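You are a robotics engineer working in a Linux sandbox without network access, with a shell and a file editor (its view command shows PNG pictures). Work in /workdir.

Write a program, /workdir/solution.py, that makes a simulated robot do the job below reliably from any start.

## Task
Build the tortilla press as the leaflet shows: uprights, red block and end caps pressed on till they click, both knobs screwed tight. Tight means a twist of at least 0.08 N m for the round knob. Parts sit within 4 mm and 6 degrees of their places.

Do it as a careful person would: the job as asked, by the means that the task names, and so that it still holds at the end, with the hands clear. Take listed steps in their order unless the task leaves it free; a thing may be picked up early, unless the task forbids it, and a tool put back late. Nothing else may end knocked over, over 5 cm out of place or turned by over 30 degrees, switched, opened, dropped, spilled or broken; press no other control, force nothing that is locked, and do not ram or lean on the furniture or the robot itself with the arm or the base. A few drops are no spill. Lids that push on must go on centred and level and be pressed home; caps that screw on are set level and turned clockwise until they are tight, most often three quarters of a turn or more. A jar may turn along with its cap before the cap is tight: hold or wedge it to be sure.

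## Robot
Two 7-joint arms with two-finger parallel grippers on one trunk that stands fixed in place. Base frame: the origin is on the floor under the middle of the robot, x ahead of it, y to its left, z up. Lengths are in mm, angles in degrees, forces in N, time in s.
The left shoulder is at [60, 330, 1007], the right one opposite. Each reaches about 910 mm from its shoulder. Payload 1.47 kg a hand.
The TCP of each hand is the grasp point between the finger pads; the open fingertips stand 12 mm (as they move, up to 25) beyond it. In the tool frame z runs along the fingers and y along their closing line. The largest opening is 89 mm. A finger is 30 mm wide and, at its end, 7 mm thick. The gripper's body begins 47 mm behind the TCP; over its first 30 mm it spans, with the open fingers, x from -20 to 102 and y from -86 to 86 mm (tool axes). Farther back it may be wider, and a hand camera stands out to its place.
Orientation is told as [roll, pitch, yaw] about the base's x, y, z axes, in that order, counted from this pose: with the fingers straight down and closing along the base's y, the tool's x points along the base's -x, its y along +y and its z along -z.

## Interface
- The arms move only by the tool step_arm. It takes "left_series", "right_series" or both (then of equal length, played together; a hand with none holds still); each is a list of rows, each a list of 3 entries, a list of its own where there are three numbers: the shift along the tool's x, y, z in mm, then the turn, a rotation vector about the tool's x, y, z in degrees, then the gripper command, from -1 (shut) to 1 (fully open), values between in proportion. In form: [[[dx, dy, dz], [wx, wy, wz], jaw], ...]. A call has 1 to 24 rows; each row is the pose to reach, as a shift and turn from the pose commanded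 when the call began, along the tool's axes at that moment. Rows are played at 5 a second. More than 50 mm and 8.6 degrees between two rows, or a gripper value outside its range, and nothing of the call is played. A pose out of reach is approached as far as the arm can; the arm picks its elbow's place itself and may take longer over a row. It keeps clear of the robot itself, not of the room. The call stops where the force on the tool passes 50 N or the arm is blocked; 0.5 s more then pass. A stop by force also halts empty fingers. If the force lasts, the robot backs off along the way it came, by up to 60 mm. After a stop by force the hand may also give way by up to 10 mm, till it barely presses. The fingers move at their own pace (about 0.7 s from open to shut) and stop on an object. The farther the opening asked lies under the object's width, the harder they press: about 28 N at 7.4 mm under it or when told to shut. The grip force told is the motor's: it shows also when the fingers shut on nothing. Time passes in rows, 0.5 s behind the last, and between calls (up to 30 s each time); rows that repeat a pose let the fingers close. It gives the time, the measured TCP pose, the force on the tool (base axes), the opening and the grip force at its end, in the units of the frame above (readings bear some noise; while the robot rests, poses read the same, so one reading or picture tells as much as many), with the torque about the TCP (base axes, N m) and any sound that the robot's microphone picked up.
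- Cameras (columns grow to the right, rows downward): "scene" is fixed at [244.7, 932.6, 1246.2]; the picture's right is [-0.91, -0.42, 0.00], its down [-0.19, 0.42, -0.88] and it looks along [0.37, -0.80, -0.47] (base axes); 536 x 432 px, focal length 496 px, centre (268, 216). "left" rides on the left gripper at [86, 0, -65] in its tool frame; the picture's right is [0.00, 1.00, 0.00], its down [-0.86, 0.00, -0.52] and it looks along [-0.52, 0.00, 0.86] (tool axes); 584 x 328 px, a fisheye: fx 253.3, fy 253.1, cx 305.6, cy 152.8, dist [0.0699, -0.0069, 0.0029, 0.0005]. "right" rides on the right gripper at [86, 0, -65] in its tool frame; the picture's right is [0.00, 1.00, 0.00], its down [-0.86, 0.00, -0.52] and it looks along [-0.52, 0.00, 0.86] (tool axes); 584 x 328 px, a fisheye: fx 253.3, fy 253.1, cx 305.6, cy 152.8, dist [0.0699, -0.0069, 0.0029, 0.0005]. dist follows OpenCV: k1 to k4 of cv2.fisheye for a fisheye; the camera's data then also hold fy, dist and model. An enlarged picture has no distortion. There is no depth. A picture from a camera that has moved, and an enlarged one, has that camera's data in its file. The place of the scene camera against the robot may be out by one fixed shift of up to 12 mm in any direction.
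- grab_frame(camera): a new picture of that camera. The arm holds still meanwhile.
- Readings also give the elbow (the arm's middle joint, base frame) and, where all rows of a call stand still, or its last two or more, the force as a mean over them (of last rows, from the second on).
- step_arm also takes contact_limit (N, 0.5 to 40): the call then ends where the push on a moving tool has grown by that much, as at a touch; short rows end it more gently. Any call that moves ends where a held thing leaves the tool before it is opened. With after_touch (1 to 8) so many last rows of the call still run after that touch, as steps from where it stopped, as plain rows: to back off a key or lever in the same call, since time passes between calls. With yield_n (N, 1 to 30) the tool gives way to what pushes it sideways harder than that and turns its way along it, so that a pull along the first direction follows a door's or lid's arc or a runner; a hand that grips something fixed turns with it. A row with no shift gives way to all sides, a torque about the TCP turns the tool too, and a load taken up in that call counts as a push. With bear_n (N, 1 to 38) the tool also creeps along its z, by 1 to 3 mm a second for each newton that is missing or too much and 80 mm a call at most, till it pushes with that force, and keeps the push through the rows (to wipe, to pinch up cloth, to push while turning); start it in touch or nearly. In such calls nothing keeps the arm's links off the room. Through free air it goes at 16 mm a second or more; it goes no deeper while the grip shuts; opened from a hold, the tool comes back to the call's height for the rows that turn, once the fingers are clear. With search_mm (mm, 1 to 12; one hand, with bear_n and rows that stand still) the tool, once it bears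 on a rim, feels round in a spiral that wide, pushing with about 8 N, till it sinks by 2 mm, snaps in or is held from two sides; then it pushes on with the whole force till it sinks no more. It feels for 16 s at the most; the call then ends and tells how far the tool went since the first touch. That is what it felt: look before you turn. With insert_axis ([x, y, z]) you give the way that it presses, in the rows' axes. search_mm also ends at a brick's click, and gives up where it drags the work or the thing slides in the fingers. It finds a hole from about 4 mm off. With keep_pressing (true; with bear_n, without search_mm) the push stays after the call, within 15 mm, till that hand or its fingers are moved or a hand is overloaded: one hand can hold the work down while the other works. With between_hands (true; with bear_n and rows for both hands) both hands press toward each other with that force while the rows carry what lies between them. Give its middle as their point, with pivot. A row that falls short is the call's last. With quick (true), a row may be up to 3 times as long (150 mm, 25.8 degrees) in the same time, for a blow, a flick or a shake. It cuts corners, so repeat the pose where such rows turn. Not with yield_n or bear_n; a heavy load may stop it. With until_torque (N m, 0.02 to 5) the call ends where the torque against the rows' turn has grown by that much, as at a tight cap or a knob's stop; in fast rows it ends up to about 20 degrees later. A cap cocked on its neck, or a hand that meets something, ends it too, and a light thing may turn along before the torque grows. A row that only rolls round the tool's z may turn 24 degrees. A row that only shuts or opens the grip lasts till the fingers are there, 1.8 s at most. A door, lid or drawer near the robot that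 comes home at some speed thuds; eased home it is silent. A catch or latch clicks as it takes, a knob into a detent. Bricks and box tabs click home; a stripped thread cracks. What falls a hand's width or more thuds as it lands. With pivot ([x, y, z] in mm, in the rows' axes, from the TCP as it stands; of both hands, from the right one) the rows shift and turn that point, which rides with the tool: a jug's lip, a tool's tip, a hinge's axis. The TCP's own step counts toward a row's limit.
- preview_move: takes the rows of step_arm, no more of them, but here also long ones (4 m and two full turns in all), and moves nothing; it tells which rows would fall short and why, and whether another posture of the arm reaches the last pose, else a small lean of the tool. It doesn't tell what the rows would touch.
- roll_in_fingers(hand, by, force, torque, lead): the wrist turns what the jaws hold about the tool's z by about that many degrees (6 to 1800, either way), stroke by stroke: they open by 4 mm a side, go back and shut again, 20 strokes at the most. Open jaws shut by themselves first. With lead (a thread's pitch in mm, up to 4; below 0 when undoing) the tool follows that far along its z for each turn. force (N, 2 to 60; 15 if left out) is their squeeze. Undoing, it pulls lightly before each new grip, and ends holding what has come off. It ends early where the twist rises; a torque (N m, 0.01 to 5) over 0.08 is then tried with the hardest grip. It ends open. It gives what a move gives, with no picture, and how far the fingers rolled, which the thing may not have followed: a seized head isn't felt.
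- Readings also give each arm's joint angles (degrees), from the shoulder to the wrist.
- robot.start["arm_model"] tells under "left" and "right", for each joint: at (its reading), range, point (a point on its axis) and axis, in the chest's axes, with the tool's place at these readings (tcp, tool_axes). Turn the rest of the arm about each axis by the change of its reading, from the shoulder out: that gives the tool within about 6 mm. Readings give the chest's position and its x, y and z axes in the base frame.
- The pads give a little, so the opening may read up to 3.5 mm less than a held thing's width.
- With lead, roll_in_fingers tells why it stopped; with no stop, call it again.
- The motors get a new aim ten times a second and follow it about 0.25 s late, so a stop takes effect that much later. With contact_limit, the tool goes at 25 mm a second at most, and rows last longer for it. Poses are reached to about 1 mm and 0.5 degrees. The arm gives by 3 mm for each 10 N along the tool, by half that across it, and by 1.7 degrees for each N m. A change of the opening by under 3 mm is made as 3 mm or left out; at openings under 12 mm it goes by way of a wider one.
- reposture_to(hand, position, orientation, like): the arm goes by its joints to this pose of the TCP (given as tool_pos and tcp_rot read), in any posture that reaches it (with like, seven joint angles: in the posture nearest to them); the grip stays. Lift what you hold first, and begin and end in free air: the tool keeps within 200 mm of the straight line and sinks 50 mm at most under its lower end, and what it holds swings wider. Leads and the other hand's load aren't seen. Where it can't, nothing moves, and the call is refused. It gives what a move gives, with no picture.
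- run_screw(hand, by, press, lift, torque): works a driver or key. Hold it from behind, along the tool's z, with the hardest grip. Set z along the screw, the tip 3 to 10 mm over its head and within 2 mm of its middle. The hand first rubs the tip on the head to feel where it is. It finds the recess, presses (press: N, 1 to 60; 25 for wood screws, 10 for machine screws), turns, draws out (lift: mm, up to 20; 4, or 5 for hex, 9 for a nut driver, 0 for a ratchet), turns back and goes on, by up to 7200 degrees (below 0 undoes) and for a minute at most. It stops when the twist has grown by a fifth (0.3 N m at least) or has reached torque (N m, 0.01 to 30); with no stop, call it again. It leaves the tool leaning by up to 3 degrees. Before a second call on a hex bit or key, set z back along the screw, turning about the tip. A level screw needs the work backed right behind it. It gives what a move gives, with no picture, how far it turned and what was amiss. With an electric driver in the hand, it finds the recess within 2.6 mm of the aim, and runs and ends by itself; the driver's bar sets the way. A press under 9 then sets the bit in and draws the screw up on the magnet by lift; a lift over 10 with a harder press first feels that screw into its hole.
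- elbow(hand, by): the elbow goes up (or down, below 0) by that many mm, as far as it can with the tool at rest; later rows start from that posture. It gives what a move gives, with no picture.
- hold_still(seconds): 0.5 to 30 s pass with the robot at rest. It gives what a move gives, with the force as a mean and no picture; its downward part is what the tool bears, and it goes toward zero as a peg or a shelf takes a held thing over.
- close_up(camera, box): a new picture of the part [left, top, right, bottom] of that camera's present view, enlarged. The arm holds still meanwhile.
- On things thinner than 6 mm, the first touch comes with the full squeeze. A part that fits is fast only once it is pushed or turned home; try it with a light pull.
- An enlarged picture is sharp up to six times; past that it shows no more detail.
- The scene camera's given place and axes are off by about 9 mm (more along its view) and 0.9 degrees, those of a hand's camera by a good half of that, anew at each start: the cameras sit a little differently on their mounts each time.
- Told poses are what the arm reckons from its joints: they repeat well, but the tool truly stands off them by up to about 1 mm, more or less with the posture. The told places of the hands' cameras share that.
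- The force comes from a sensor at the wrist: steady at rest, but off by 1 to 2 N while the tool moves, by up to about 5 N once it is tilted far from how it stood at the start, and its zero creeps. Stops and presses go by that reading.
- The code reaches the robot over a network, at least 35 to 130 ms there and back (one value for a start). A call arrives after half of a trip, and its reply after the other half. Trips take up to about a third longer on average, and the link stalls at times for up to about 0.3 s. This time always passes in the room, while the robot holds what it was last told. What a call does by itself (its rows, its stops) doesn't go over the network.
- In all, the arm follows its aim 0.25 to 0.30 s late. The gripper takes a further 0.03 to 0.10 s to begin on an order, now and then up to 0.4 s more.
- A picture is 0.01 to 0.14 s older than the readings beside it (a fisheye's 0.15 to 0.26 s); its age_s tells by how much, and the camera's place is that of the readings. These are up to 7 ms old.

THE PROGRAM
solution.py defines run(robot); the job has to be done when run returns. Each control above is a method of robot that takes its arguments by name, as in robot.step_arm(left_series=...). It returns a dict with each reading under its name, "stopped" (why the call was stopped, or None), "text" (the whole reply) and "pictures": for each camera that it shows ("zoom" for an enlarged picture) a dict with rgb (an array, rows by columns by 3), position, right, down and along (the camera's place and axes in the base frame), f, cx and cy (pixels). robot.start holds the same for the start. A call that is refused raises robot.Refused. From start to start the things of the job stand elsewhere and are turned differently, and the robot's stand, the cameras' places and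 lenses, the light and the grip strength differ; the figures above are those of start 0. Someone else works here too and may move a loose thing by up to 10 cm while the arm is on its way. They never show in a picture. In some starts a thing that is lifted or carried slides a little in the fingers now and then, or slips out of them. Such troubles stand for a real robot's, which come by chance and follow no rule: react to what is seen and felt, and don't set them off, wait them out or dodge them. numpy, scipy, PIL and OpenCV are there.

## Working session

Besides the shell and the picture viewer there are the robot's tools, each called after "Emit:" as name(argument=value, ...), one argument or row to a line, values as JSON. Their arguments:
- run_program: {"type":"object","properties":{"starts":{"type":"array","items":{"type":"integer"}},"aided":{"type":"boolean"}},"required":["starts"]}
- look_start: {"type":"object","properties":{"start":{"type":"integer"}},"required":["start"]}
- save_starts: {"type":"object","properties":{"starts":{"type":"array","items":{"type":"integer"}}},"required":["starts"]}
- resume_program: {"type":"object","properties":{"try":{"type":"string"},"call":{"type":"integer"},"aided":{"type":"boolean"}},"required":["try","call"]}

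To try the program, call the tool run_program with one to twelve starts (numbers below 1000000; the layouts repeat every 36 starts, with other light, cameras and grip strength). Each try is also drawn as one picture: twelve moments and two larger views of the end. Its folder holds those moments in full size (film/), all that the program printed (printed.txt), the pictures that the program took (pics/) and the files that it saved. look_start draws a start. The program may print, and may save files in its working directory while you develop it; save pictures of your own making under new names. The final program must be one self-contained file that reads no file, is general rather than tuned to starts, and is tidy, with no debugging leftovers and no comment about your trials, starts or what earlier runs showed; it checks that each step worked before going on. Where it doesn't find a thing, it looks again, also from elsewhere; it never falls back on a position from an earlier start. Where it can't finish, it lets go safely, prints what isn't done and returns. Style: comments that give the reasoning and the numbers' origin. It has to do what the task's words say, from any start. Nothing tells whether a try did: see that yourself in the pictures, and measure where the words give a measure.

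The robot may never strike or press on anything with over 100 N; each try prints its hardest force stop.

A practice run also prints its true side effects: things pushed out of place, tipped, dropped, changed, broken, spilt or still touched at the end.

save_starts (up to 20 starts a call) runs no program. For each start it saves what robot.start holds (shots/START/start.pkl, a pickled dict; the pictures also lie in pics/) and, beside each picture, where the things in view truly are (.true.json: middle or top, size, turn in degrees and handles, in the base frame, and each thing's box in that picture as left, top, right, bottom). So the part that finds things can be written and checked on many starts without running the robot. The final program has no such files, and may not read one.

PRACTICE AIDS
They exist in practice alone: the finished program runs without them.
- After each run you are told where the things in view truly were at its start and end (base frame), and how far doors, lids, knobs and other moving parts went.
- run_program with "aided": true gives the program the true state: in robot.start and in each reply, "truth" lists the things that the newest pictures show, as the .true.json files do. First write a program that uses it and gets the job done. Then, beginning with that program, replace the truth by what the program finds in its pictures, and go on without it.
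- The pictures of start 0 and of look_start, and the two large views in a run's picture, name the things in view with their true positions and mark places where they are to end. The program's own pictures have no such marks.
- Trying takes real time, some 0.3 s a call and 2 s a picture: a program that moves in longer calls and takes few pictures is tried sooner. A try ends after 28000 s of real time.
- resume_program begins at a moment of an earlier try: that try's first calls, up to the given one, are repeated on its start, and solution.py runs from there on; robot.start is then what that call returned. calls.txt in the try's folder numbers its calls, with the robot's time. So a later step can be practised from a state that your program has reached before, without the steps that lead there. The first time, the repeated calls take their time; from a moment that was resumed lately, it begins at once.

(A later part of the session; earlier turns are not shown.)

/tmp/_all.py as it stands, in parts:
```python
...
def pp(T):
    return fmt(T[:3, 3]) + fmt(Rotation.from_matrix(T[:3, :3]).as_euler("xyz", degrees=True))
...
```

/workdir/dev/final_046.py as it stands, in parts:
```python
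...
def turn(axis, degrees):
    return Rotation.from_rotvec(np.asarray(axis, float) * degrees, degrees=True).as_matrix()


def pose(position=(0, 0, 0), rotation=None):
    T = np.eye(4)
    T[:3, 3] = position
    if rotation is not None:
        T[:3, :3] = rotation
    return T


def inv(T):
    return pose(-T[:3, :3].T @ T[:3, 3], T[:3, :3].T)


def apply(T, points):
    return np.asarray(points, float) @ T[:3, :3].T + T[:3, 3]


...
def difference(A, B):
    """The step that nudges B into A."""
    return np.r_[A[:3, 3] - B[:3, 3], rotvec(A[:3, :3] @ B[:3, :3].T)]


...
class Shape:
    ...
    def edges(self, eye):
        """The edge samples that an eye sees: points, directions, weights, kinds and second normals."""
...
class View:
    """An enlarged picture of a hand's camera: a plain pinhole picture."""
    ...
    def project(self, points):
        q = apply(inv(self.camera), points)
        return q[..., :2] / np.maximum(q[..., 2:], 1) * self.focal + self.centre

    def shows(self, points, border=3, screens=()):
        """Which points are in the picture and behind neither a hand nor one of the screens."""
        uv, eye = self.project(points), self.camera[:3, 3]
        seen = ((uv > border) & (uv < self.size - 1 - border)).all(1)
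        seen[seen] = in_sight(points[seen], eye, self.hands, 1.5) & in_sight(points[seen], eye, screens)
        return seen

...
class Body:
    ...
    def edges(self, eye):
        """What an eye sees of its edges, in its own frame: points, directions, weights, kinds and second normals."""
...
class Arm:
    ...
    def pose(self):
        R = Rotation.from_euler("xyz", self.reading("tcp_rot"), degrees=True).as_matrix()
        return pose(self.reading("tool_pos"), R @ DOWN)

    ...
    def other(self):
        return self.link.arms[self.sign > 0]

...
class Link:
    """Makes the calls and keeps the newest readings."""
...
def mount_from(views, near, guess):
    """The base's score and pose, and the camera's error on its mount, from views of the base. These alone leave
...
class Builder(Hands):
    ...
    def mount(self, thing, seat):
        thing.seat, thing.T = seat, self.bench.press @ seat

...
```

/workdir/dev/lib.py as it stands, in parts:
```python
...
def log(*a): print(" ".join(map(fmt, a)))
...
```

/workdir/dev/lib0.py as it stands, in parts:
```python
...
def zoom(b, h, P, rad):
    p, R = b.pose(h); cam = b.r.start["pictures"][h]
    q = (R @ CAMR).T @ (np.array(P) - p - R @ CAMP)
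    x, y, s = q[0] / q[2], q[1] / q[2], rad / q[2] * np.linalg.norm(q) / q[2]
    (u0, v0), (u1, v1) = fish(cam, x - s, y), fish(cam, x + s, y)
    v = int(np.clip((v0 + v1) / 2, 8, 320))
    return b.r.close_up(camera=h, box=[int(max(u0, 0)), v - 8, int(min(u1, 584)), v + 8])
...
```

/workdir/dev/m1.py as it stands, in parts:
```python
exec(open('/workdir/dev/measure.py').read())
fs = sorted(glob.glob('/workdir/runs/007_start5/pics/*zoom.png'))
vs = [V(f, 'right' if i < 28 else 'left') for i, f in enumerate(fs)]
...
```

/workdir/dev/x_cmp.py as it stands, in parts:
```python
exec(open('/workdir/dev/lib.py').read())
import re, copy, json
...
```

Emit:
run_program(
  starts=[388844,705272,733365,832469,476203,628895,639570,21087],
)

```text
start 388844: the program ran to its end; ended at 2633 s after 1532 calls; force stops 0; side effects: none; picture: runs/046_start388844/film.png
truly, at the start (base frame, mm): press base middle [649.0, -14.0, 757.0], turned 37.0 degrees; press plate middle [667.0, 430.0, 769.0], turned 69.0 degrees; press lever middle [671.0, -434.0, 768.0], turned 128.0 degrees; long pin middle [649.0, -247.0, 760.0], turned -90.0 degrees; short pin middle [642.0, -301.0, 760.0], turned -90.0 degrees; short cheek middle [531.0, 304.0, 759.0], turned 117.0 degrees; short cheek middle [462.0, 350.0, 757.0], turned -4.0 degrees; tall post middle [906.0, -258.0, 749.0], turned 68.0 degrees; tall post middle [805.0, -350.0, 759.0], turned 137.0 degrees; pressure block middle [721.0, 248.0, 769.0], turned -2.0 degrees; red end cap middle [524.0, -247.0, 760.0], turned -90.0 degrees; red end cap middle [524.0, -301.0, 760.0], turned -90.0 degrees; round knob middle [567.0, 247.0, 766.0], turned -138.0 degrees; round knob middle [498.0, 473.0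, 756.0], turned -80.0 degrees; press plate board middle [633.0, 337.0, 750.0], turned -92.0 degrees; press lever board middle [640.0, -335.0, 750.0], turned -90.0 degrees
truly, at the end (base frame, mm): press base middle [575.0, -21.0, 757.0], turned -86.0 degrees; press plate middle [578.0, 2.0, 793.0], turned -82.0 degrees; press lever middle [574.0, -15.0, 851.0], turned -85.0 degrees; long pin middle [564.0, 84.0, 801.0], turned -84.0 degrees; short pin middle [580.0, -127.0, 845.0], turned -86.0 degrees; short cheek middle [599.0, 86.0, 786.0], turned 94.0 degrees; short cheek middle [535.0, 81.0, 786.0], turned 94.0 degrees; tall post middle [558.0, -127.0, 808.0], turned 94.0 degrees; tall post middle [607.0, -124.0, 808.0], turned 94.0 degrees; pressure block middle [579.0, -5.0, 816.0], turned -82.0 degrees; red end cap middle [626.0, -123.0, 845.0], turned -86.0 degrees; red end cap middle [617.0, 89.0, 801.0], turned -84.0 degrees; round knob middle [535.0, -72.0, 806.0], turned -119.0 degrees; round knob middle [564.0, 95.0, 874.0], turned -76.0 degrees; press plate board middle [633.0, 337.0, 750.0], turned -92.0 degrees; press lever board middle [640.0, -335.0, 750.0], turned -90.0 degrees
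setting plate and lever straight: the knob is not on its stud
setting plate and lever straight: the knob is not on its stud
setting plate and lever straight: the knob is not on its stud
setting plate and lever straight: the knob is not on its stud
setting plate and lever straight: the knob is not on its stud
setting plate and lever straight: the knob is not on its stud
setting plate and lever straight: the knob is not on its stud
setting plate and lever straight: the knob is not on its stud
setting plate and lever straight: the knob is not on its stud
Not done: setting plate and lever straight

start 705272: the program ran to its end; ended at 2203 s after 1225 calls; force stops 0; side effects: none; picture: runs/046_start705272/film.png
truly, at the start (base frame, mm): press base middle [504.0, 30.0, 757.0], turned 48.0 degrees; press plate middle [588.0, 419.0, 769.0], turned -177.0 degrees; press lever middle [526.0, -418.0, 766.0], turned -11.0 degrees; long pin middle [549.0, -197.0, 760.0], turned -90.0 degrees; short pin middle [542.0, -251.0, 760.0], turned -90.0 degrees; short cheek middle [363.0, 445.0, 756.0], turned 26.0 degrees; short cheek middle [450.0, 383.0, 759.0], turned 2.0 degrees; tall post middle [741.0, -224.0, 749.0], turned 161.0 degrees; tall post middle [701.0, -129.0, 755.0], turned 13.0 degrees; pressure block middle [630.0, 298.0, 769.0], turned 0.0 degrees; red end cap middle [424.0, -197.0, 760.0], turned -90.0 degrees; red end cap middle [424.0, -251.0, 760.0], turned -90.0 degrees; round knob middle [395.0, 290.0, 766.0], turned 30.0 degrees; round knob middle [520.0, 297.0, 766.0], turned 90.0 degrees; press plate board middle [540.0, 385.0, 750.0], turned -90.0 degrees; cork rest middle [630.0, 298.0, 758.0], turned -90.0 degrees
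truly, at the end (base frame, mm): press base middle [541.0, 23.0, 757.0], turned -91.0 degrees; press plate middle [541.0, 44.0, 793.0], turned -91.0 degrees; press lever middle [540.0, 29.0, 851.0], turned -91.0 degrees; long pin middle [540.0, 127.0, 800.0], turned -91.0 degrees; short pin middle [538.0, -83.0, 845.0], turned -91.0 degrees; short cheek middle [510.0, 129.0, 786.0], turned 89.0 degrees; short cheek middle [574.0, 128.0, 786.0], turned 89.0 degrees; tall post middle [515.0, -81.0, 808.0], turned 89.0 degrees; tall post middle [565.0, -82.0, 808.0], turned 90.0 degrees; pressure block middle [541.0, 37.0, 816.0], turned -92.0 degrees; red end cap middle [593.0, 127.0, 800.0], turned -91.0 degrees; red end cap middle [584.0, -83.0, 845.0], turned -91.0 degrees; round knob middle [541.0, 139.0, 874.0], turned 32.0 degrees; round knob middle [487.0, -23.0, 806.0], turned -19.0 degrees; press plate board middle [540.0, 385.0, 750.0], turned -90.0 degrees; press lever board middle [540.0, -285.0, 750.0], turned -90.0 degrees
The press is built.

start 733365: the program ran to its end; ended at 5666 s after 3667 calls; force stops 0; side effects: press plate knob on the floor; picture: runs/046_start733365/film.png
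truly, at the start (base frame, mm): press base middle [642.0, 4.0, 757.0], turned -125.0 degrees; press plate middle [682.0, 365.0, 769.0], turned 0.0 degrees; press lever middle [658.0, -470.0, 768.0], turned 113.0 degrees; long pin middle [659.0, -252.0, 760.0], turned -92.0 degrees; short pin middle [650.0, -305.0, 760.0], turned -92.0 degrees; short cheek middle [469.0, 461.0, 756.0], turned 124.0 degrees; short cheek middle [559.0, 349.0, 759.0], turned 179.0 degrees; tall post middle [847.0, -273.0, 749.0], turned 12.0 degrees; tall post middle [834.0, -393.0, 754.0], turned 171.0 degrees; pressure block middle [615.0, 480.0, 756.0], turned -28.0 degrees; red end cap middle [534.0, -247.0, 760.0], turned -92.0 degrees; red end cap middle [532.0, -301.0, 760.0], turned -92.0 degrees; round knob middle [800.0, 255.0, 766.0], turned 170.0 degrees; round knob middle [604.0, 247.0, 766.0], turned -162.0 degrees; press plate board middle [640.0, 335.0, 750.0], turned -90.0 degrees; cork rest middle [730.0, 248.0, 758.0], turned -90.0 degrees
truly, at the end (base frame, mm): press base middle [558.0, -22.0, 757.0], turned -90.0 degrees; press plate middle [558.0, 2.0, 793.0], turned -91.0 degrees; press lever middle [559.0, -13.0, 851.0], turned -90.0 degrees; long pin middle [557.0, 84.0, 800.0], turned -90.0 degrees; short pin middle [555.0, -126.0, 845.0], turned -90.0 degrees; short cheek middle [591.0, 83.0, 786.0], turned 90.0 degrees; short cheek middle [527.0, 84.0, 786.0], turned 90.0 degrees; tall post middle [583.0, -127.0, 808.0], turned 90.0 degrees; tall post middle [533.0, -126.0, 808.0], turned 90.0 degrees; pressure block middle [558.0, -5.0, 816.0], turned -92.0 degrees; red end cap middle [601.0, -126.0, 845.0], turned -90.0 degrees; red end cap middle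 [610.0, 84.0, 800.0], turned -90.0 degrees; round knob middle [366.0, 162.0, 16.0], turned -71.0 degrees; round knob middle [503.0, -64.0, 806.0], turned 139.0 degrees; press lever board middle [636.0, -339.0, 750.0], turned -92.0 degrees; press plate board middle [640.0, 335.0, 750.0], turned -90.0 degrees
the first cheek: the left hand finds no way to its place
the first cheek: the left hand finds no way to its place
the first cheek: the left arm cannot get to its place
the plate's knob: the knob does not go onto its stud
the lever's knob: the knob is not on its stud
the lever's knob: a knob is nowhere to be seen
the lever's knob: a knob is nowhere to be seen
the lever's knob: a knob is nowhere to be seen
the lever's knob: a knob is nowhere to be seen
the lever's knob: a knob is nowhere to be seen
the lever's knob: the left camera cannot get a view
the lever's knob: the left camera cannot get a view
the lever's knob: the left camera cannot get a view
Not done: the lever's knob, setting plate and lever straight

start 832469: the program ran to its end; ended at 2851 s after 1655 calls; force stops 0; side effects: none; picture: runs/046_start832469/film.png
truly, at the start (base frame, mm): press base middle [545.0, -38.0, 757.0], turned -5.0 degrees; press plate middle [655.0, 386.0, 769.0], turned -31.0 degrees; press lever middle [488.0, -454.0, 768.0], turned 162.0 degrees; long pin middle [558.0, -313.0, 760.0], turned -92.0 degrees; short pin middle [549.0, -366.0, 760.0], turned -92.0 degrees; short cheek middle [366.0, 327.0, 756.0], turned -1.0 degrees; short cheek middle [455.0, 345.0, 759.0], turned 171.0 degrees; tall post middle [786.0, -409.0, 749.0], turned 75.0 degrees; tall post middle [775.0, -356.0, 749.0], turned 80.0 degrees; pressure block middle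 [630.0, 198.0, 769.0], turned 0.0 degrees; red end cap middle [433.0, -307.0, 760.0], turned -92.0 degrees; red end cap middle [431.0, -361.0, 760.0], turned -92.0 degrees; round knob middle [522.0, 218.0, 766.0], turned 75.0 degrees; round knob middle [713.0, 217.0, 757.0], turned 89.0 degrees; press plate board middle [540.0, 285.0, 750.0], turned -90.0 degrees; cork rest middle [630.0, 198.0, 758.0], turned -90.0 degrees
truly, at the end (base frame, mm): press base middle [571.0, -30.0, 757.0], turned -85.0 degrees; press plate middle [570.0, -9.0, 793.0], turned -85.0 degrees; press lever middle [571.0, -24.0, 851.0], turned -85.0 degrees; long pin middle [559.0, 74.0, 800.0], turned -85.0 degrees; short pin middle [579.0, -135.0, 845.0], turned -85.0 degrees; short cheek middle [530.0, 72.0, 786.0], turned 95.0 degrees; short cheek middle [594.0, 78.0, 786.0], turned 95.0 degrees; tall post middle [606.0, -132.0, 808.0], turned 95.0 degrees; tall post middle [556.0, -137.0, 808.0], turned 95.0 degrees; pressure block middle [571.0, -17.0, 816.0], turned -85.0 degrees; red end cap middle [624.0, -131.0, 845.0], turned -85.0 degrees; red end cap middle [612.0, 78.0, 800.0], turned -85.0 degrees; round knob middle [523.0, -81.0, 806.0], turned -31.0 degrees; round knob middle [561.0, 85.0, 874.0], turned 124.0 degrees; press lever board middle [546.0, -400.0, 750.0], turned -92.0 degrees; press plate board middle [540.0, 285.0, 750.0], turned -90.0 degrees
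the first post: the pictures of the post do not agree
the first post: the pictures of the post do not agree
the first post: the pictures of the post do not agree
the lever: the lever does not go between the uprights
The press is built.

start 476203: the program ran to its end; ended at 2176 s after 1199 calls; force stops 0; side effects: none; picture: runs/046_start476203/film.png
truly, at the start (base frame, mm): press base middle [573.0, -140.0, 757.0], turned -95.0 degrees; press plate middle [566.0, 302.0, 769.0], turned 109.0 degrees; press lever middle [466.0, -597.0, 768.0], turned -7.0 degrees; long pin middle [549.0, -397.0, 760.0], turned -90.0 degrees; short pin middle [542.0, -451.0, 760.0], turned -90.0 degrees; short cheek middle [369.0, 178.0, 757.0], turned 9.0 degrees; short cheek middle [371.0, 282.0, 758.0], turned 146.0 degrees; tall post middle [704.0, -366.0, 806.0], turned 99.0 degrees; tall post middle [729.0, -430.0, 749.0], turned -6.0 degrees; pressure block middle [713.0, 123.0, 756.0], turned -59.0 degrees; red end cap middle [424.0, -397.0, 760.0], turned -90.0 degrees; red end cap middle [424.0, -451.0, 760.0], turned -90.0 degrees; round knob middle [400.0, 121.0, 766.0], turned 92.0 degrees; round knob middle [517.0, 107.0, 766.0], turned -163.0 degrees; press plate board middle [540.0, 185.0, 750.0], turned -90.0 degrees; cork rest middle [630.0, 98.0, 758.0], turned -90.0 degrees
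truly, at the end (base frame, mm): press base middle [552.0, -123.0, 757.0], turned -90.0 degrees; press plate middle [551.0, -100.0, 793.0], turned -90.0 degrees; press lever middle [552.0, -116.0, 851.0], turned -90.0 degrees; long pin middle [549.0, -18.0, 800.0], turned -90.0 degrees; short pin middle [550.0, -228.0, 845.0], turned -90.0 degrees; short cheek middle [519.0, -18.0, 786.0], turned 90.0 degrees; short cheek middle [583.0, -18.0, 786.0], turned 90.0 degrees; tall post middle [578.0, -228.0, 808.0], turned 90.0 degrees; tall post middle [528.0, -228.0, 808.0], turned 90.0 degrees; pressure block middle [551.0, -107.0, 816.0], turned -90.0 degrees; red end cap middle [602.0, -18.0, 800.0], turned -90.0 degrees; red end cap middle [596.0, -228.0, 845.0], turned -90.0 degrees; round knob middle [498.0, -167.0, 806.0], turned 122.0 degrees; round knob middle [551.0, -6.0, 874.0], turned -156.0 degrees; press lever board middle [540.0, -485.0, 750.0], turned -90.0 degrees; press plate board middle [540.0, 185.0, 750.0], turned -90.0 degrees
truly, parts that move: brown carton back bottom flap turns from 90 (shut) to 0 (open) degrees: 0 at the start, 0 to 0 on the way, 0 at the end; brown carton right bottom flap turns from 90 (shut) to 0 (open) degrees: -0 at the start, -0 to -0 on the way, -0 at the end
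The press is built.

start 628895: the program ran to its end; ended at 2588 s after 1451 calls; force stops 0; side effects: none; picture: runs/046_start628895/film.png
truly, at the start (base frame, mm): press base middle [548.0, -128.0, 757.0], turned 91.0 degrees; press plate middle [624.0, 265.0, 769.0], turned -75.0 degrees; press lever middle [536.0, -541.0, 768.0], turned 173.0 degrees; long pin middle [549.0, -397.0, 760.0], turned -90.0 degrees; short pin middle [542.0, -451.0, 760.0], turned -90.0 degrees; short cheek middle [453.0, 326.0, 754.0], turned -77.0 degrees; short cheek middle [363.0, 112.0, 757.0], turned 121.0 degrees; tall post middle [744.0, -427.0, 755.0], turned -56.0 degrees; tall post middle [620.0, -333.0, 749.0], turned -100.0 degrees; pressure block middle [469.0, 194.0, 766.0], turned 19.0 degrees; red end cap middle [424.0, -397.0, 760.0], turned -90.0 degrees; red end cap middle [424.0, -451.0, 760.0], turned -90.0 degrees; round knob middle [384.0, 237.0, 766.0], turned 7.0 degrees; round knob middle [457.0, 127.0, 766.0], turned 132.0 degrees; press plate board middle [540.0, 185.0, 750.0], turned -90.0 degrees; cork rest middle [630.0, 98.0, 758.0], turned -90.0 degrees
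truly, at the end (base frame, mm): press base middle [537.0, -119.0, 757.0], turned -96.0 degrees; press plate middle [540.0, -99.0, 793.0], turned -97.0 degrees; press lever middle [538.0, -114.0, 851.0], turned -96.0 degrees; long pin middle [546.0, -16.0, 800.0], turned -96.0 degrees; short pin middle [523.0, -224.0, 845.0], turned -96.0 degrees; short cheek middle [517.0, -11.0, 786.0], turned 84.0 degrees; short cheek middle [581.0, -18.0, 786.0], turned 84.0 degrees; tall post middle [551.0, -226.0, 808.0], turned -96.0 degrees; tall post middle [501.0, -221.0, 808.0], turned 84.0 degrees; pressure block middle [539.0, -106.0, 816.0], turned 83.0 degrees; red end cap middle [569.0, -229.0, 845.0], turned -96.0 degrees; red end cap middle [599.0, -21.0, 800.0], turned -96.0 degrees; round knob middle [550.0, -5.0, 874.0], turned -12.0 degrees; round knob middle [479.0, -159.0, 806.0], turned -50.0 degrees; press lever board middle [540.0, -485.0, 750.0], turned -90.0 degrees; press plate board middle [540.0, 185.0, 750.0], turned -90.0 degrees
the plate's knob: the knob does not go onto its stud
the lever's knob: the knob slipped out of the fingers
The press is built.

start 639570: the program ran to its end; ended at 2485 s after 1371 calls; force stops 1, the hardest at 50 N; side effects: none; picture: runs/046_start639570/film.png
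truly, at the start (base frame, mm): press base middle [643.0, -89.0, 757.0], turned -31.0 degrees; press plate middle [736.0, 296.0, 769.0], turned -69.0 degrees; press lever middle [696.0, -568.0, 768.0], turned -128.0 degrees; long pin middle [645.0, -356.0, 760.0], turned -86.0 degrees; short pin middle [642.0, -410.0, 760.0], turned -86.0 degrees; short cheek middle [549.0, 235.0, 759.0], turned -174.0 degrees; short cheek middle [475.0, 267.0, 759.0], turned -173.0 degrees; tall post middle [839.0, -350.0, 755.0], turned -88.0 degrees; tall post middle [728.0, -317.0, 759.0], turned -177.0 degrees; pressure block middle [583.0, 341.0, 766.0], turned -34.0 degrees; red end cap middle [520.0, -365.0, 760.0], turned -86.0 degrees; red end cap middle [524.0, -419.0, 760.0], turned -86.0 degrees; round knob middle [579.0, 168.0, 766.0], turned -8.0 degrees; round knob middle [484.0, 396.0, 756.0], turned -102.0 degrees; press plate board middle [639.0, 229.0, 750.0], turned -90.0 degrees
truly, at the end (base frame, mm): press base middle [585.0, -84.0, 757.0], turned -89.0 degrees; press plate middle [585.0, -62.0, 793.0], turned -89.0 degrees; press lever middle [585.0, -78.0, 851.0], turned -89.0 degrees; long pin middle [581.0, 20.0, 800.0], turned -89.0 degrees; short pin middle [584.0, -190.0, 845.0], turned -89.0 degrees; short cheek middle [616.0, 21.0, 786.0], turned 91.0 degrees; short cheek middle [552.0, 20.0, 786.0], turned 91.0 degrees; tall post middle [612.0, -189.0, 808.0], turned 91.0 degrees; tall post middle [562.0, -189.0, 808.0], turned 91.0 degrees; pressure block middle [586.0, -69.0, 816.0], turned -90.0 degrees; red end cap middle [630.0, -189.0, 845.0], turned -89.0 degrees; red end cap middle [634.0, 21.0, 800.0], turned -89.0 degrees; round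 knob middle [533.0, -130.0, 806.0], turned 102.0 degrees; round knob middle [583.0, 32.0, 874.0], turned -59.0 degrees; press lever board middle [642.0, -444.0, 750.0], turned -86.0 degrees
Warning, at 1878 s: roll_in_fingers was stopped by force
The press is built.

start 21087: the program ran to its end; ended at 2842 s after 1541 calls; force stops 0; side effects: none; picture: runs/046_start21087/film.png
truly, at the start (base frame, mm): press base middle [522.0, -17.0, 757.0], turned -101.0 degrees; press plate middle [580.0, 396.0, 769.0], turned -178.0 degrees; press lever middle [578.0, -457.0, 768.0], turned 157.0 degrees; long pin middle [499.0, -297.0, 760.0], turned -90.0 degrees; short pin middle [492.0, -351.0, 760.0], turned -90.0 degrees; short cheek middle [484.0, 282.0, 759.0], turned 166.0 degrees; short cheek middle [346.0, 249.0, 759.0], turned -127.0 degrees; tall post middle [678.0, -336.0, 755.0], turned 158.0 degrees; tall post middle [531.0, -237.0, 749.0], turned -98.0 degrees; pressure block middle [585.0, 199.0, 769.0], turned -1.0 degrees; red end cap middle [374.0, -297.0, 760.0], turned -90.0 degrees; red end cap middle [374.0, -351.0, 760.0], turned -90.0 degrees; round knob middle [431.0, 353.0, 766.0], turned -168.0 degrees; round knob middle [337.0, 206.0, 766.0], turned 23.0 degrees; press plate board middle [496.0, 287.0, 750.0], turned -91.0 degrees; cork rest middle [585.0, 199.0, 758.0], turned -91.0 degrees
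truly, at the end (base frame, mm): press base middle [524.0, -19.0, 757.0], turned -95.0 degrees; press plate middle [526.0, 3.0, 793.0], turned -95.0 degrees; press lever middle [524.0, -13.0, 851.0], turned -94.0 degrees; long pin middle [530.0, 85.0, 800.0], turned -95.0 degrees; short pin middle [512.0, -124.0, 845.0], turned -95.0 degrees; short cheek middle [564.0, 83.0, 786.0], turned 85.0 degrees; short cheek middle [501.0, 89.0, 786.0], turned 85.0 degrees; tall post middle [490.0, -121.0, 808.0], turned 85.0 degrees; tall post middle [540.0, -125.0, 808.0], turned 85.0 degrees; pressure block middle [525.0, -5.0, 816.0], turned -95.0 degrees; red end cap middle [558.0, -128.0, 845.0], turned -95.0 degrees; red end cap middle [582.0, 81.0, 800.0], turned -95.0 degrees; round knob middle [467.0, -59.0, 806.0], turned 64.0 degrees; round knob middle [533.0, 96.0, 874.0], turned 17.0 degrees; press lever board middle [490.0, -385.0, 750.0], turned -90.0 degrees; press plate board middle [496.0, 287.0, 750.0], turned -91.0 degrees
the plate's knob: the knob does not go onto its stud
The press is built.
```

```bash
cd /workdir && cmp solution.py dev/final_046.py && echo same; ls runs/046_start388844 | head; ls runs/046_start388844/pics | wc -l; grep -n "roll_in" runs/046_start388844/calls.txt | tail -2 | cut -c1-200; tail -40 runs/046_start388844/calls.txt | cut -c1-140
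```

```text
same
calls.txt
film
film.png
pics
printed.txt
solution.py
440
1330:1330 2388.2 s roll_in_fingers
1333:1333 2403.5 s roll_in_fingers
1493 2587.6 s preview_move
1494 2588.4 s step_arm
1495 2589.5 s hold_still
1496 2589.5 s close_up
1497 2589.7 s preview_move
1498 2594.7 s step_arm
1499 2596.0 s step_arm
1500 2597.0 s hold_still
1501 2597.1 s close_up
1502 2597.9 s preview_move
1503 2600.1 s step_arm
1504 2601.2 s hold_still
1505 2601.2 s close_up
1506 2602.1 s step_arm
1507 2603.1 s hold_still
1508 2603.2 s close_up
1509 2603.4 s preview_move
1510 2604.4 s step_arm
1511 2609.9 s step_arm
1512 2611.1 s step_arm
1513 2612.1 s hold_still
1514 2612.2 s close_up
1515 2612.4 s preview_move
1516 2613.2 s step_arm
1517 2614.3 s hold_still
1518 2614.3 s close_up
1519 2614.5 s preview_move
1520 2619.6 s step_arm
1521 2620.8 s step_arm
1522 2621.8 s hold_still
1523 2621.9 s close_up
1524 2622.7 s preview_move
1525 2625.1 s step_arm
1526 2626.2 s hold_still
1527 2626.2 s close_up
1528 2627.0 s step_arm
1529 2628.1 s hold_still
1530 2628.1 s close_up
1531 2628.3 s preview_move
1532 2633.0 s step_arm
```

```bash
cd /workdir; ls runs/046_start388844/pics | grep png | sort -n | tail -14 | tr '\n' ' '; cat dev/sheet.py; python3 - <<'E'
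import glob,os
from PIL import Image
fs=sorted(glob.glob('runs/046_start388844/pics/*zoom*.png'),key=lambda f:int(os.path.basename(f).split('_')[0]))[-4:]
o=Image.new('RGB',(1200,1200))
for k,f in enumerate(fs): o.paste(Image.open(f).resize((600,600)),(600*(k%2),600*(k//2)))
o.save('/tmp/a.png'); print(fs)
E
grep -n -E "roll_in" runs/046_start733365/calls.txt | awk -F: '{print $1}' | tr '\n' ' ' | cut -c1-600
```

```text
1541_zoom.png 1546_zoom.png 1551_zoom.png 1554_zoom.png 1560_zoom.png 1564_zoom.png 1569_zoom.png 1573_zoom.png 1576_zoom.png 1582_zoom.png 1586_zoom.png 1591_zoom.png 1595_zoom.png 1598_zoom.png """sheet.py RUN START size n1 n2 ...: contact sheet of close-ups -> /tmp/sheet.png"""
import sys
from PIL import Image, ImageDraw
S=int(sys.argv[3]); ns=sys.argv[4:]; C=min(len(ns),1800//S); W=Image.new('RGB',(C*S,-(-len(ns)//C)*S))
for k,n in enumerate(ns):
    im=Image.open(f'/workdir/runs/{sys.argv[1]}_start{sys.argv[2]}/pics/{int(n):03d}_zoom.png').resize((S,S),Image.LANCZOS); ImageDraw.Draw(im).text((4,4),n,fill=(0,255,255))
    W.paste(im,(S*(k%C),S*(k//C)))
W.save('/tmp/sheet.png')
['runs/046_start388844/pics/1586_zoom.png', 'runs/046_start388844/pics/1591_zoom.png', 'runs/046_start388844/pics/1595_zoom.png', 'runs/046_start388844/pics/1598_zoom.png']
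1528 1530 1532 1534 1536 1538 1540 1542 1544 1546 1548 1550 1552 1554 1556 1558 1560 1562 1564 1566 1568 1574 
```

View /tmp/a.png

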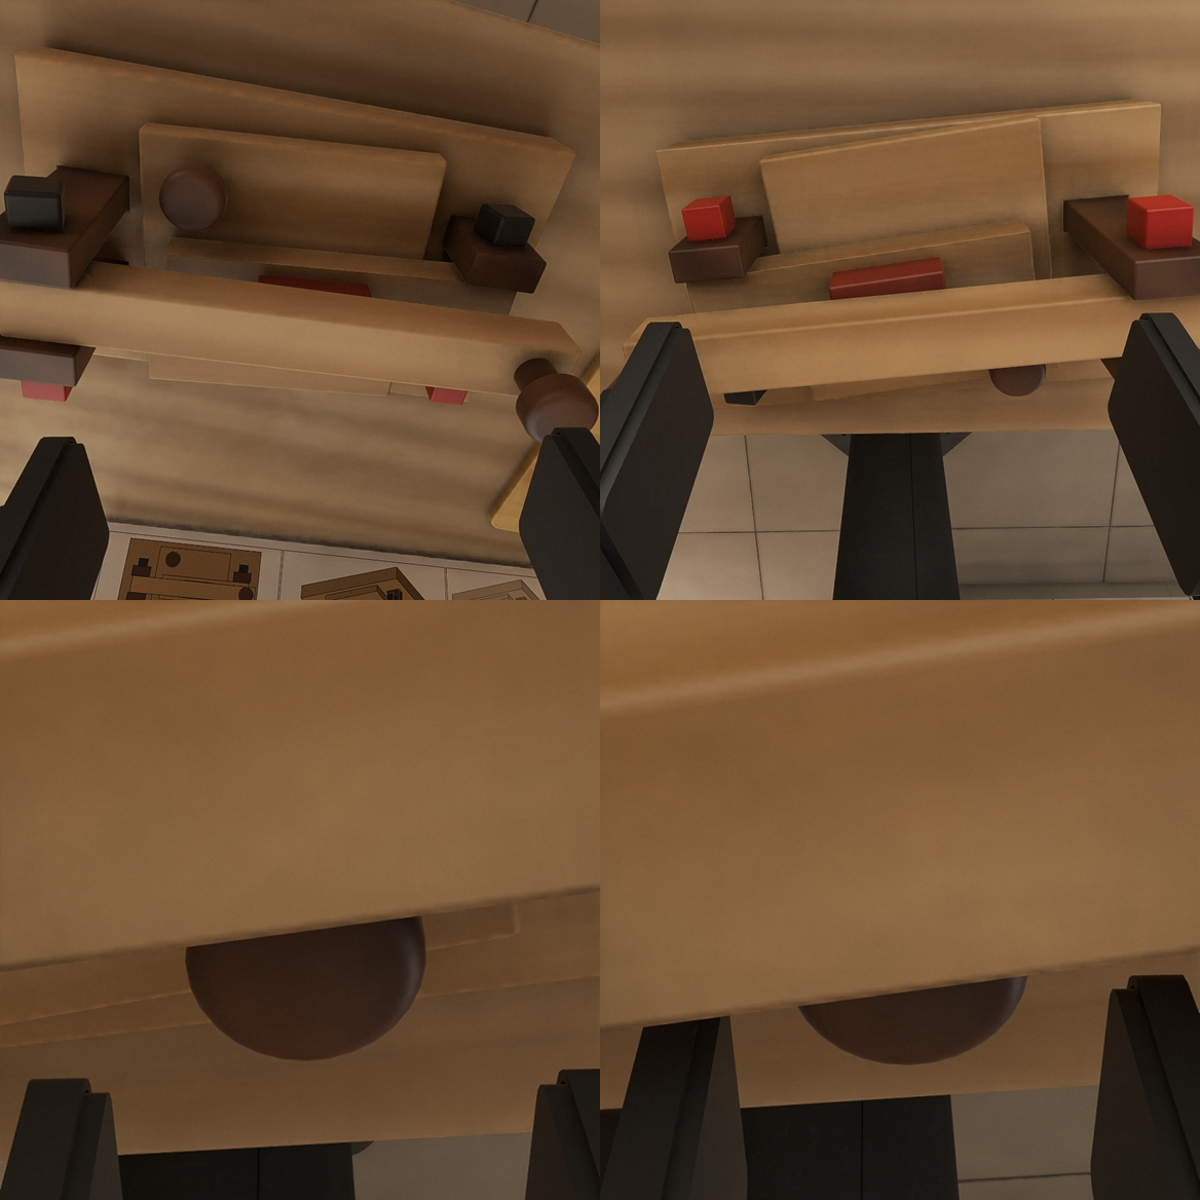

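```bash
cd /workdir; python3 - <<'E'
import glob,os
L=[l.split() for l in open('runs/046_start733365/calls.txt')]
L=[l for l in L if l and l[0].isdigit()]
cu=[int(l[0]) for l in L if l[-1]=='close_up']
fs=sorted(glob.glob('runs/046_start733365/pics/*zoom*.png'),key=lambda f:int(os.path.basename(f).split('_')[0]))
print(len(cu),len(fs))
print([(c,os.path.basename(f).split('_')[0]) for c,f in zip(cu,fs) if 1574<c<1690])
print(' '.join(l[0]+':'+l[1]+':'+l[-1][:4] for l in L if 1600<int(l[0])<1660))
E
```

```text
656 656
[(1584, '1659'), (1588, '1663'), (1596, '1671'), (1600, '1675'), (1604, '1679'), (1614, '1689'), (1615, '1690'), (1619, '1694'), (1620, '1695'), (1624, '1699'), (1625, '1700'), (1629, '1704'), (1630, '1705'), (1644, '1720'), (1647, '1723'), (1655, '1731'), (1659, '1735'), (1664, '1740'), (1669, '1745'), (1674, '1750'), (1679, '1755'), (1683, '1759'), (1689, '1765')]
1601:2687.4:prev 1602:2689.3:step 1603:2690.4:hold 1604:2690.4:clos 1605:2691.5:step 1606:2693.1:step 1607:2694.2:step 1608:2695.8:step 1609:2695.8:prev 1610:2698.8:step 1611:2702.3:prev 1612:2706.2:step 1613:2707.3:hold 1614:2707.3:clos 1615:2707.4:clos 1616:2709.4:prev 1617:2711.4:step 1618:2712.4:hold 1619:2712.4:clos 1620:2712.5:clos 1621:2714.7:prev 1622:2715.9:step 1623:2716.9:hold 1624:2717.0:clos 1625:2717.0:clos 1626:2719.2:prev 1627:2720.6:step 1628:2721.7:hold 1629:2721.7:clos 1630:2721.8:clos 1631:2725.0:step 1632:2727.5:repo 1633:2727.5:prev 1634:2728.3:step 1635:2730.1:step 1636:2731.2:step 1637:2732.6:step 1638:2734.0:step 1639:2734.9:step 1640:2736.1:step 1641:2736.3:prev 1642:2739.9:step 1643:2740.9:hold 1644:2740.9:clos 1645:2741.7:step 1646:2742.8:hold 1647:2742.8:clos 1648:2743.1:prev 1649:2743.1:prev 1650:2744.3:step 1651:2750.1:repo 1652:2750.2:prev 1653:2750.9:step 1654:2752.0:hold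 1655:2752.0:clos 1656:2752.2:prev 1657:2753.0:step 1658:2754.1:hold 1659:2754.1:clos
```

```bash
cd /workdir && python3 dev/sheet.py 046 733365 450 1675 1679 1689 1690 1694 1695 1699 1700 1704 1705 1720 1723
```

```text
(no output)
```

View /tmp/sheet.png

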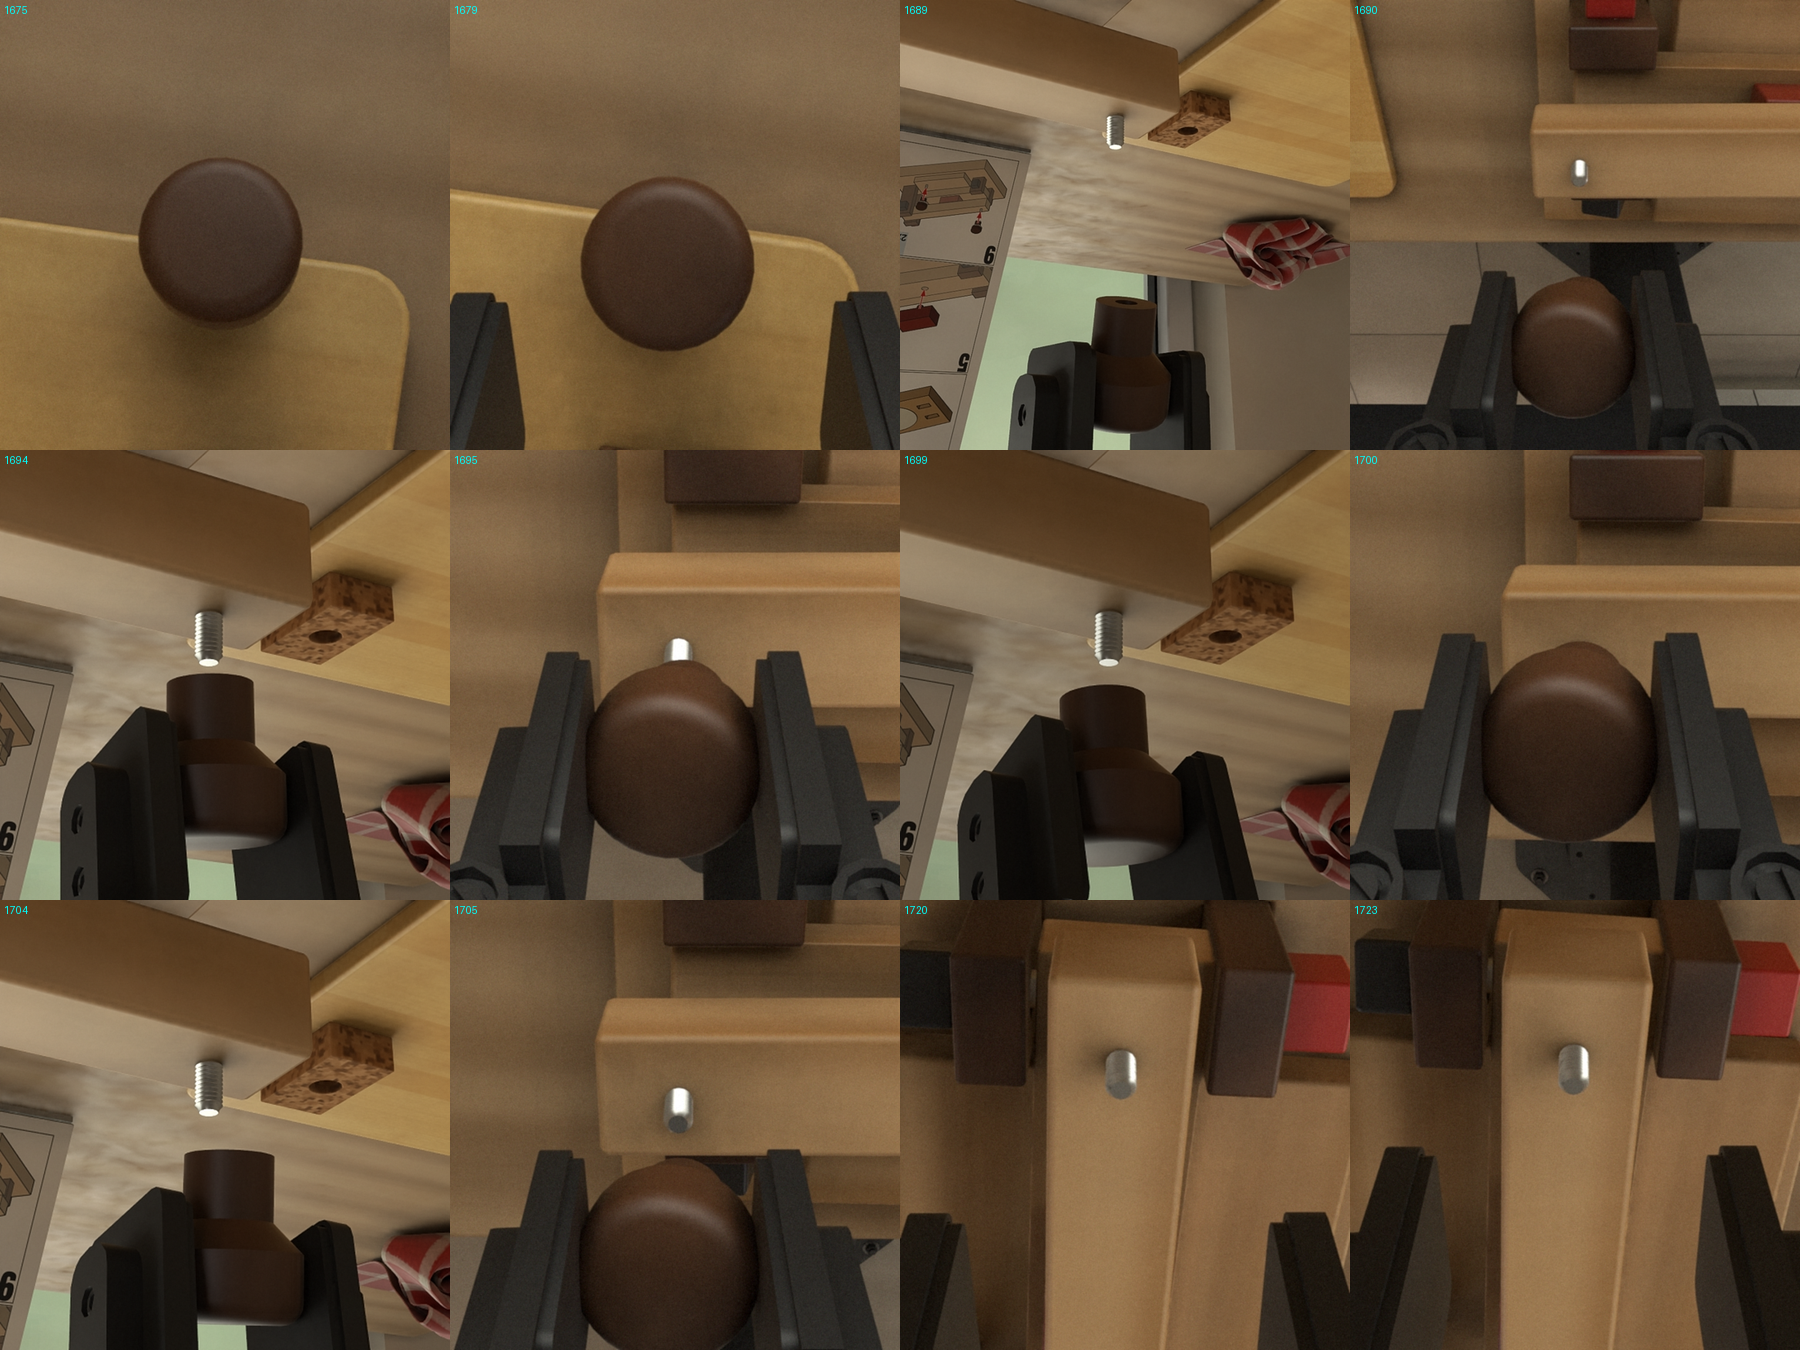

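Emit:
save_starts(
  starts=[733365,388844,832469,628895,21087],
)

```text
shots/733365: start.pkl, pics/000_scene.true.json, pics/000_right.true.json, pics/000_left.true.json
shots/388844: start.pkl, pics/000_scene.true.json, pics/000_right.true.json, pics/000_left.true.json
shots/832469: start.pkl, pics/000_scene.true.json, pics/000_right.true.json, pics/000_left.true.json
shots/628895: start.pkl, pics/000_scene.true.json, pics/000_right.true.json, pics/000_left.true.json
shots/21087: start.pkl, pics/000_scene.true.json, pics/000_right.true.json, pics/000_left.true.json
```

```bash
cd /workdir && grep -n "def mount_from" -A28 src/h_find.py; grep -n "def base_in" -A16 src/h_find.py; sed -n '/^def make_knob/,/^def make_board/p;/^def add_stud/,/^def make_plate/p' src/c_parts.py; grep -n "APPROACH =\|RELEASE_PLAY =" src/*.py; cat runs/046_start733365/pics/1704_zoom.json | tr -d ' \n' | cut -c1-400
```

```text
275:def mount_from(views, near, guess):
276-    """The base's score and pose, and the camera's error on its mount, from views of the base. These alone leave
277-    a shift of up to 3 mm that a small turn makes up for; near views of the hand's own fingertips settle that."""
278-    def refit(shift, T):
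279-        error = pose(shift)
280-        far, close = ([copy.copy(view) for view in group] for group in (views, near))
281-        for view in far + close:
282-            view.camera = view.camera @ error
283-        base, mount = Body(alone(BASE), T, (20, 20, 10, 0.1, 0.1, 5)), [(far + close, (5, 5, 12, 1, 1, 1))]
284-        tips = [Body(alone(FINGERTIPS), view.tool, (0.2, 0.2, 0.2, 0.1, 0.1, 0.1), views=[view]) for view in close]
285-        error = error @ fit_all([base], far, (12, 8, 5, 2.5), mount)[0]
286-        error = error @ fit_all([base, *tips], far, (9, 5, 2.5, 1.5), mount + each_shaky(far, 0.6))[0]
287-        return base.score, base.T, error
288-
289-    # Camera and guess may be off by the width of a mortise, which would mislead the fit. So it begins from the disc:
290-    # the base's middle has to be the same in all views, once each camera is shifted by the same error.
291-    found = [(view.camera[:3, :3], T[:3, 3]) for view, (score, T) in zip(views, map(base_in, views)) if score > 0.55]
292-    rows = [np.c_[-R, AXES] for R, _ in found] + [0.1 * np.eye(6)]
293-    values = [middle for _, middle in found] + [0 * Z, 0.1 * guess[:3, 3]]
294-    start = np.linalg.lstsq(np.vstack(rows), np.concatenate(values), rcond=None)[0]
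295-    # The base's ends differ only in the spacing of the mortises.
296-    ends = [pose(start[3:], guess[:3, :3] @ turn(Z, half_turn)) for half_turn in (0, 180)]
297-    return best_of(refit(start[:3] + (0, aside, 0), T) for T in ends for aside in (0, -6, 6))
250:def base_in(view):
251-    """The judged pose of the base in a picture. Its white disc, 136 mm across, tells how far below it lies."""
252-    r, _, b = view.blurred(1).transpose(2, 0, 1) + 1
253-    eye, best = view.camera[:3, 3], (0.0, None)
254-    tried = []
255-    for limit in np.arange(0.1, 0.45, 0.04):    # the camera's cast is not known yet
256-        mask = cv2.morphologyEx(np.uint8(((r - b) / r < limit) & (r > 70)), cv2.MORPH_OPEN, np.ones((5, 5), np.uint8))
257-        for outline in cv2.findContours(mask, cv2.RETR_LIST, cv2.CHAIN_APPROX_NONE)[0]:
258-            rays = np.c_[(outline[:, 0] - view.centre) / view.focal, np.ones(len(outline))] @ view.camera[:3, :3].T
259-            if len(outline) < 120 or rays[:, 2].max() > -0.2:
260-                continue
261-            rim = rays[:, :2] / -rays[:, 2:]    # on a level 1 mm under the camera
262-            centre, radius = cv2.minEnclosingCircle(np.float32(rim))
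263-            middle = eye + 68 / radius * vec(*centre, -1)
264-            round_share = (np.linalg.norm(rim - centre, axis=1) > 0.93 * radius).mean()
265-            fresh = all(np.linalg.norm(middle - other) > 15 for other in tried)
266-            if round_share > 0.5 and 150 < 68 / radius < 700 and fresh:
def add_stud(s, x, y, z):
    s.rod(x, y, z, z + 11, 3, kind=METAL, colour="steel")
    s.ring(vec(x, y, z + 11), Z, 3, rounding=0.6, kind=METAL)
    s.spot("steel", vec(x, y, z + 11), Z, 6)


def make_plate():
def make_knob():
    """Origin at the mouth of its thread. On its side it leans on head and foot, 17 degrees off level;
    with its neck on a board's edge, about as much the other way."""
    s = Shape("knob", 2)
    s.rod(0, 0, 0, 15, 9, colour="brown")
    s.rod(0, 0, 19, 30, 15, colour="brown")
    s.rods[-1] = (vec(0, 0, 24.5), 15, 7.5)     # the solid head includes its cone and its rounded top
    s.ring(vec(0, 0, 0), -Z, 9)
    s.ring(vec(0, 0, 19), -Z, 15)
    s.ring(vec(0, 0, 32), Z, 15, rounding=3)
    s.hole(vec(0, 0, 0), -Z, 3.3, 0.5)
    s.spot("brown", vec(0, 0, 32), Z, 4)
    # Held with a corner of the pads, it can be taken and laid down by a hand that leans far.
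    holds = [(X, width, [vec(0, y, z) for y in (0, -9, 9)]) for width, z in ((30, 25), (18, 7))]
    holds.append((Z, 32, [vec(0, y, 16) for y in (0, -9, 9)]))      # for when it has rolled against a wall
    return kit_part(s, "brown", 24, [Z, -Z, turn(X, -73) @ Z], holds, 10, [turn(X, -107) @ Z])


def make_board(name, fittings):
src/g_plan.py:8:APPROACH = 36.0     # the fingers come and go along their length over this distance
src/g_plan.py:9:RELEASE_PLAY = 9    # they open by this much to let a part go
{"position":[360.9,-15.3,964.6],"right":[-0.5011,0.8654,0.0001],"down":[0.4216,0.2439,0.8733],"along":[0.7558,0.4377,-0.487],"f":1468.1,"cx":316.8,"cy":96.5,"age_s":0.173}
```

```bash
cd /workdir; ls -l --time-style=+%H:%M runs/046_start*/printed.txt dev/final_046.py | awk '{print $6,$7}'; cat > dev/x_fin.py <<'E'
"""offline views of a final-build run"""
exec(open('/workdir/dev/lib.py').read())
import json
def overlay(*a,**k): pass
class Fin:
    def __init__(s,run,start):
        s.folder=f'/workdir/runs/{run}_start{start}'; s.st=pickle.load(open(f'/workdir/shots/{start}/start.pkl','rb'))
        class R: pass
        r=R(); r.start=s.st; s.link=Link(r); s.mount={}
        for a in s.link.arms:
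            p=s.st['pictures'][a.side]; s.mount[a.side]=inv(a.pose)@s.told(p)
        s.nums=sorted(int(os.path.basename(f).split('_')[0]) for f in glob.glob(s.folder+'/pics/*zoom.png')); s.err={'left':np.eye(4),'right':np.eye(4)}
    def told(s,j): return pose(j['position'],Rotation.from_matrix(np.array([j['right'],j['down'],j['along']],float).T).as_matrix())
    def view(s,n,side,opening=88.8):
        f=s.folder+f'/pics/{n:03d}_zoom'; j=json.load(open(f+'.json'))
        class A: pass
        a=A(); a.side,a.mount_error,a.pose,a.opening,a.held,a.white=side,s.err[side],s.told(j)@inv(s.mount[side]),opening,None,np.ones(3,'f')
        a.other=A(); a.other.opening,a.other.pose=88,pose((0,0,3000))
        return View(dict(j,rgb=cv2.imread(f+'.png')[...,::-1].copy()),a)
    def calibrate(s,base):
        for k,side in enumerate(('left','right')):
            ns=s.nums[2+6*k:8+6*k]; V=[s.view(n,side) for n in ns]
            near=[V[1],V[3]]
            for v in near: v.hands=[]
            sc,T,e=mount_from([V[0],V[2],V[4],V[5]],near,base); s.err[side]=e; log('cal',side,sc,difference(e,np.eye(4)),difference(T,base))
def draw(views,items,size=500):
    out=[]
    for v in views:
        im=v.rgb.copy()
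        for sh,T in items:
            p=apply(T,sh.edges(apply(inv(T),v.camera[:3,3]))[0]); p=p[v.shows(p,2)]
            for u in v.project(p): cv2.circle(im,(int(u[0]),int(u[1])),2,(0,255,255),-1)
        out.append(cv2.resize(im,(size,size),interpolation=cv2.INTER_AREA))
    return np.hstack(out)
E
cat > dev/x_k.py <<'E'
exec(open('/workdir/dev/x_fin.py').read())
F=Fin('046',733365); F.calibrate(pose((642,4,767),turn(Z,-125)))
pickle.dump(F.err,open('/tmp/err733365.pkl','wb'))
for n in (1675,1679,1689,1690,1694,1695,1699,1700,1704,1705):
    for side in ('left',): 
        v=F.view(n,side); log(n,pp(v.tool))
E
python3 dev/x_k.py; grep -n "BASE_HEIGHT\b.*=" src/c_parts.py | head -3
```

```text
09:23 dev/final_046.py
10:41 runs/046_start21087/printed.txt
10:34 runs/046_start388844/printed.txt
10:25 runs/046_start476203/printed.txt
10:34 runs/046_start628895/printed.txt
10:33 runs/046_start639570/printed.txt
10:27 runs/046_start705272/printed.txt
11:36 runs/046_start733365/printed.txt
10:40 runs/046_start832469/printed.txt
cal left 0.89 [0.9 -0.9 -10.4 0.2 -0.2 0.1] [1 1.1 6.5 0 0 0.6]
cal right 0.93 [0.6 -1.4 4.8 -0.1 0.3 0] [0.6 -1.6 7.6 0 0 0.3]
1675 [715.4 243.1 867.2][-179.3 -30.2 7.8]
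1679 [776.2 252.8 815.1][-179.2 -30.2 7.7]
1689 [453.9 38 950.8][-180 29.7 -149.8]
1690 [559.9 98.9 957.7][-179.5 2.1 0]
1694 [453.8 38 950.8][-180 29.7 -149.8]
1695 [556.3 98.3 912.8][-179 -13.1 -0.3]
1699 [453.8 38 950.8][-180 29.7 -149.8]
1700 [556.8 98.5 914.4][-177.9 -19.2 -0.7]
1704 [453.8 38 950.8][-180 29.7 -149.8]
1705 [552.9 98.8 919.8][-179.1 -7.9 -0.2]
8:BASE_HEIGHT = 34.0
26:    s.box((-140, -85, -BASE_HEIGHT), (140, 85, 0), weight=0.6)
```

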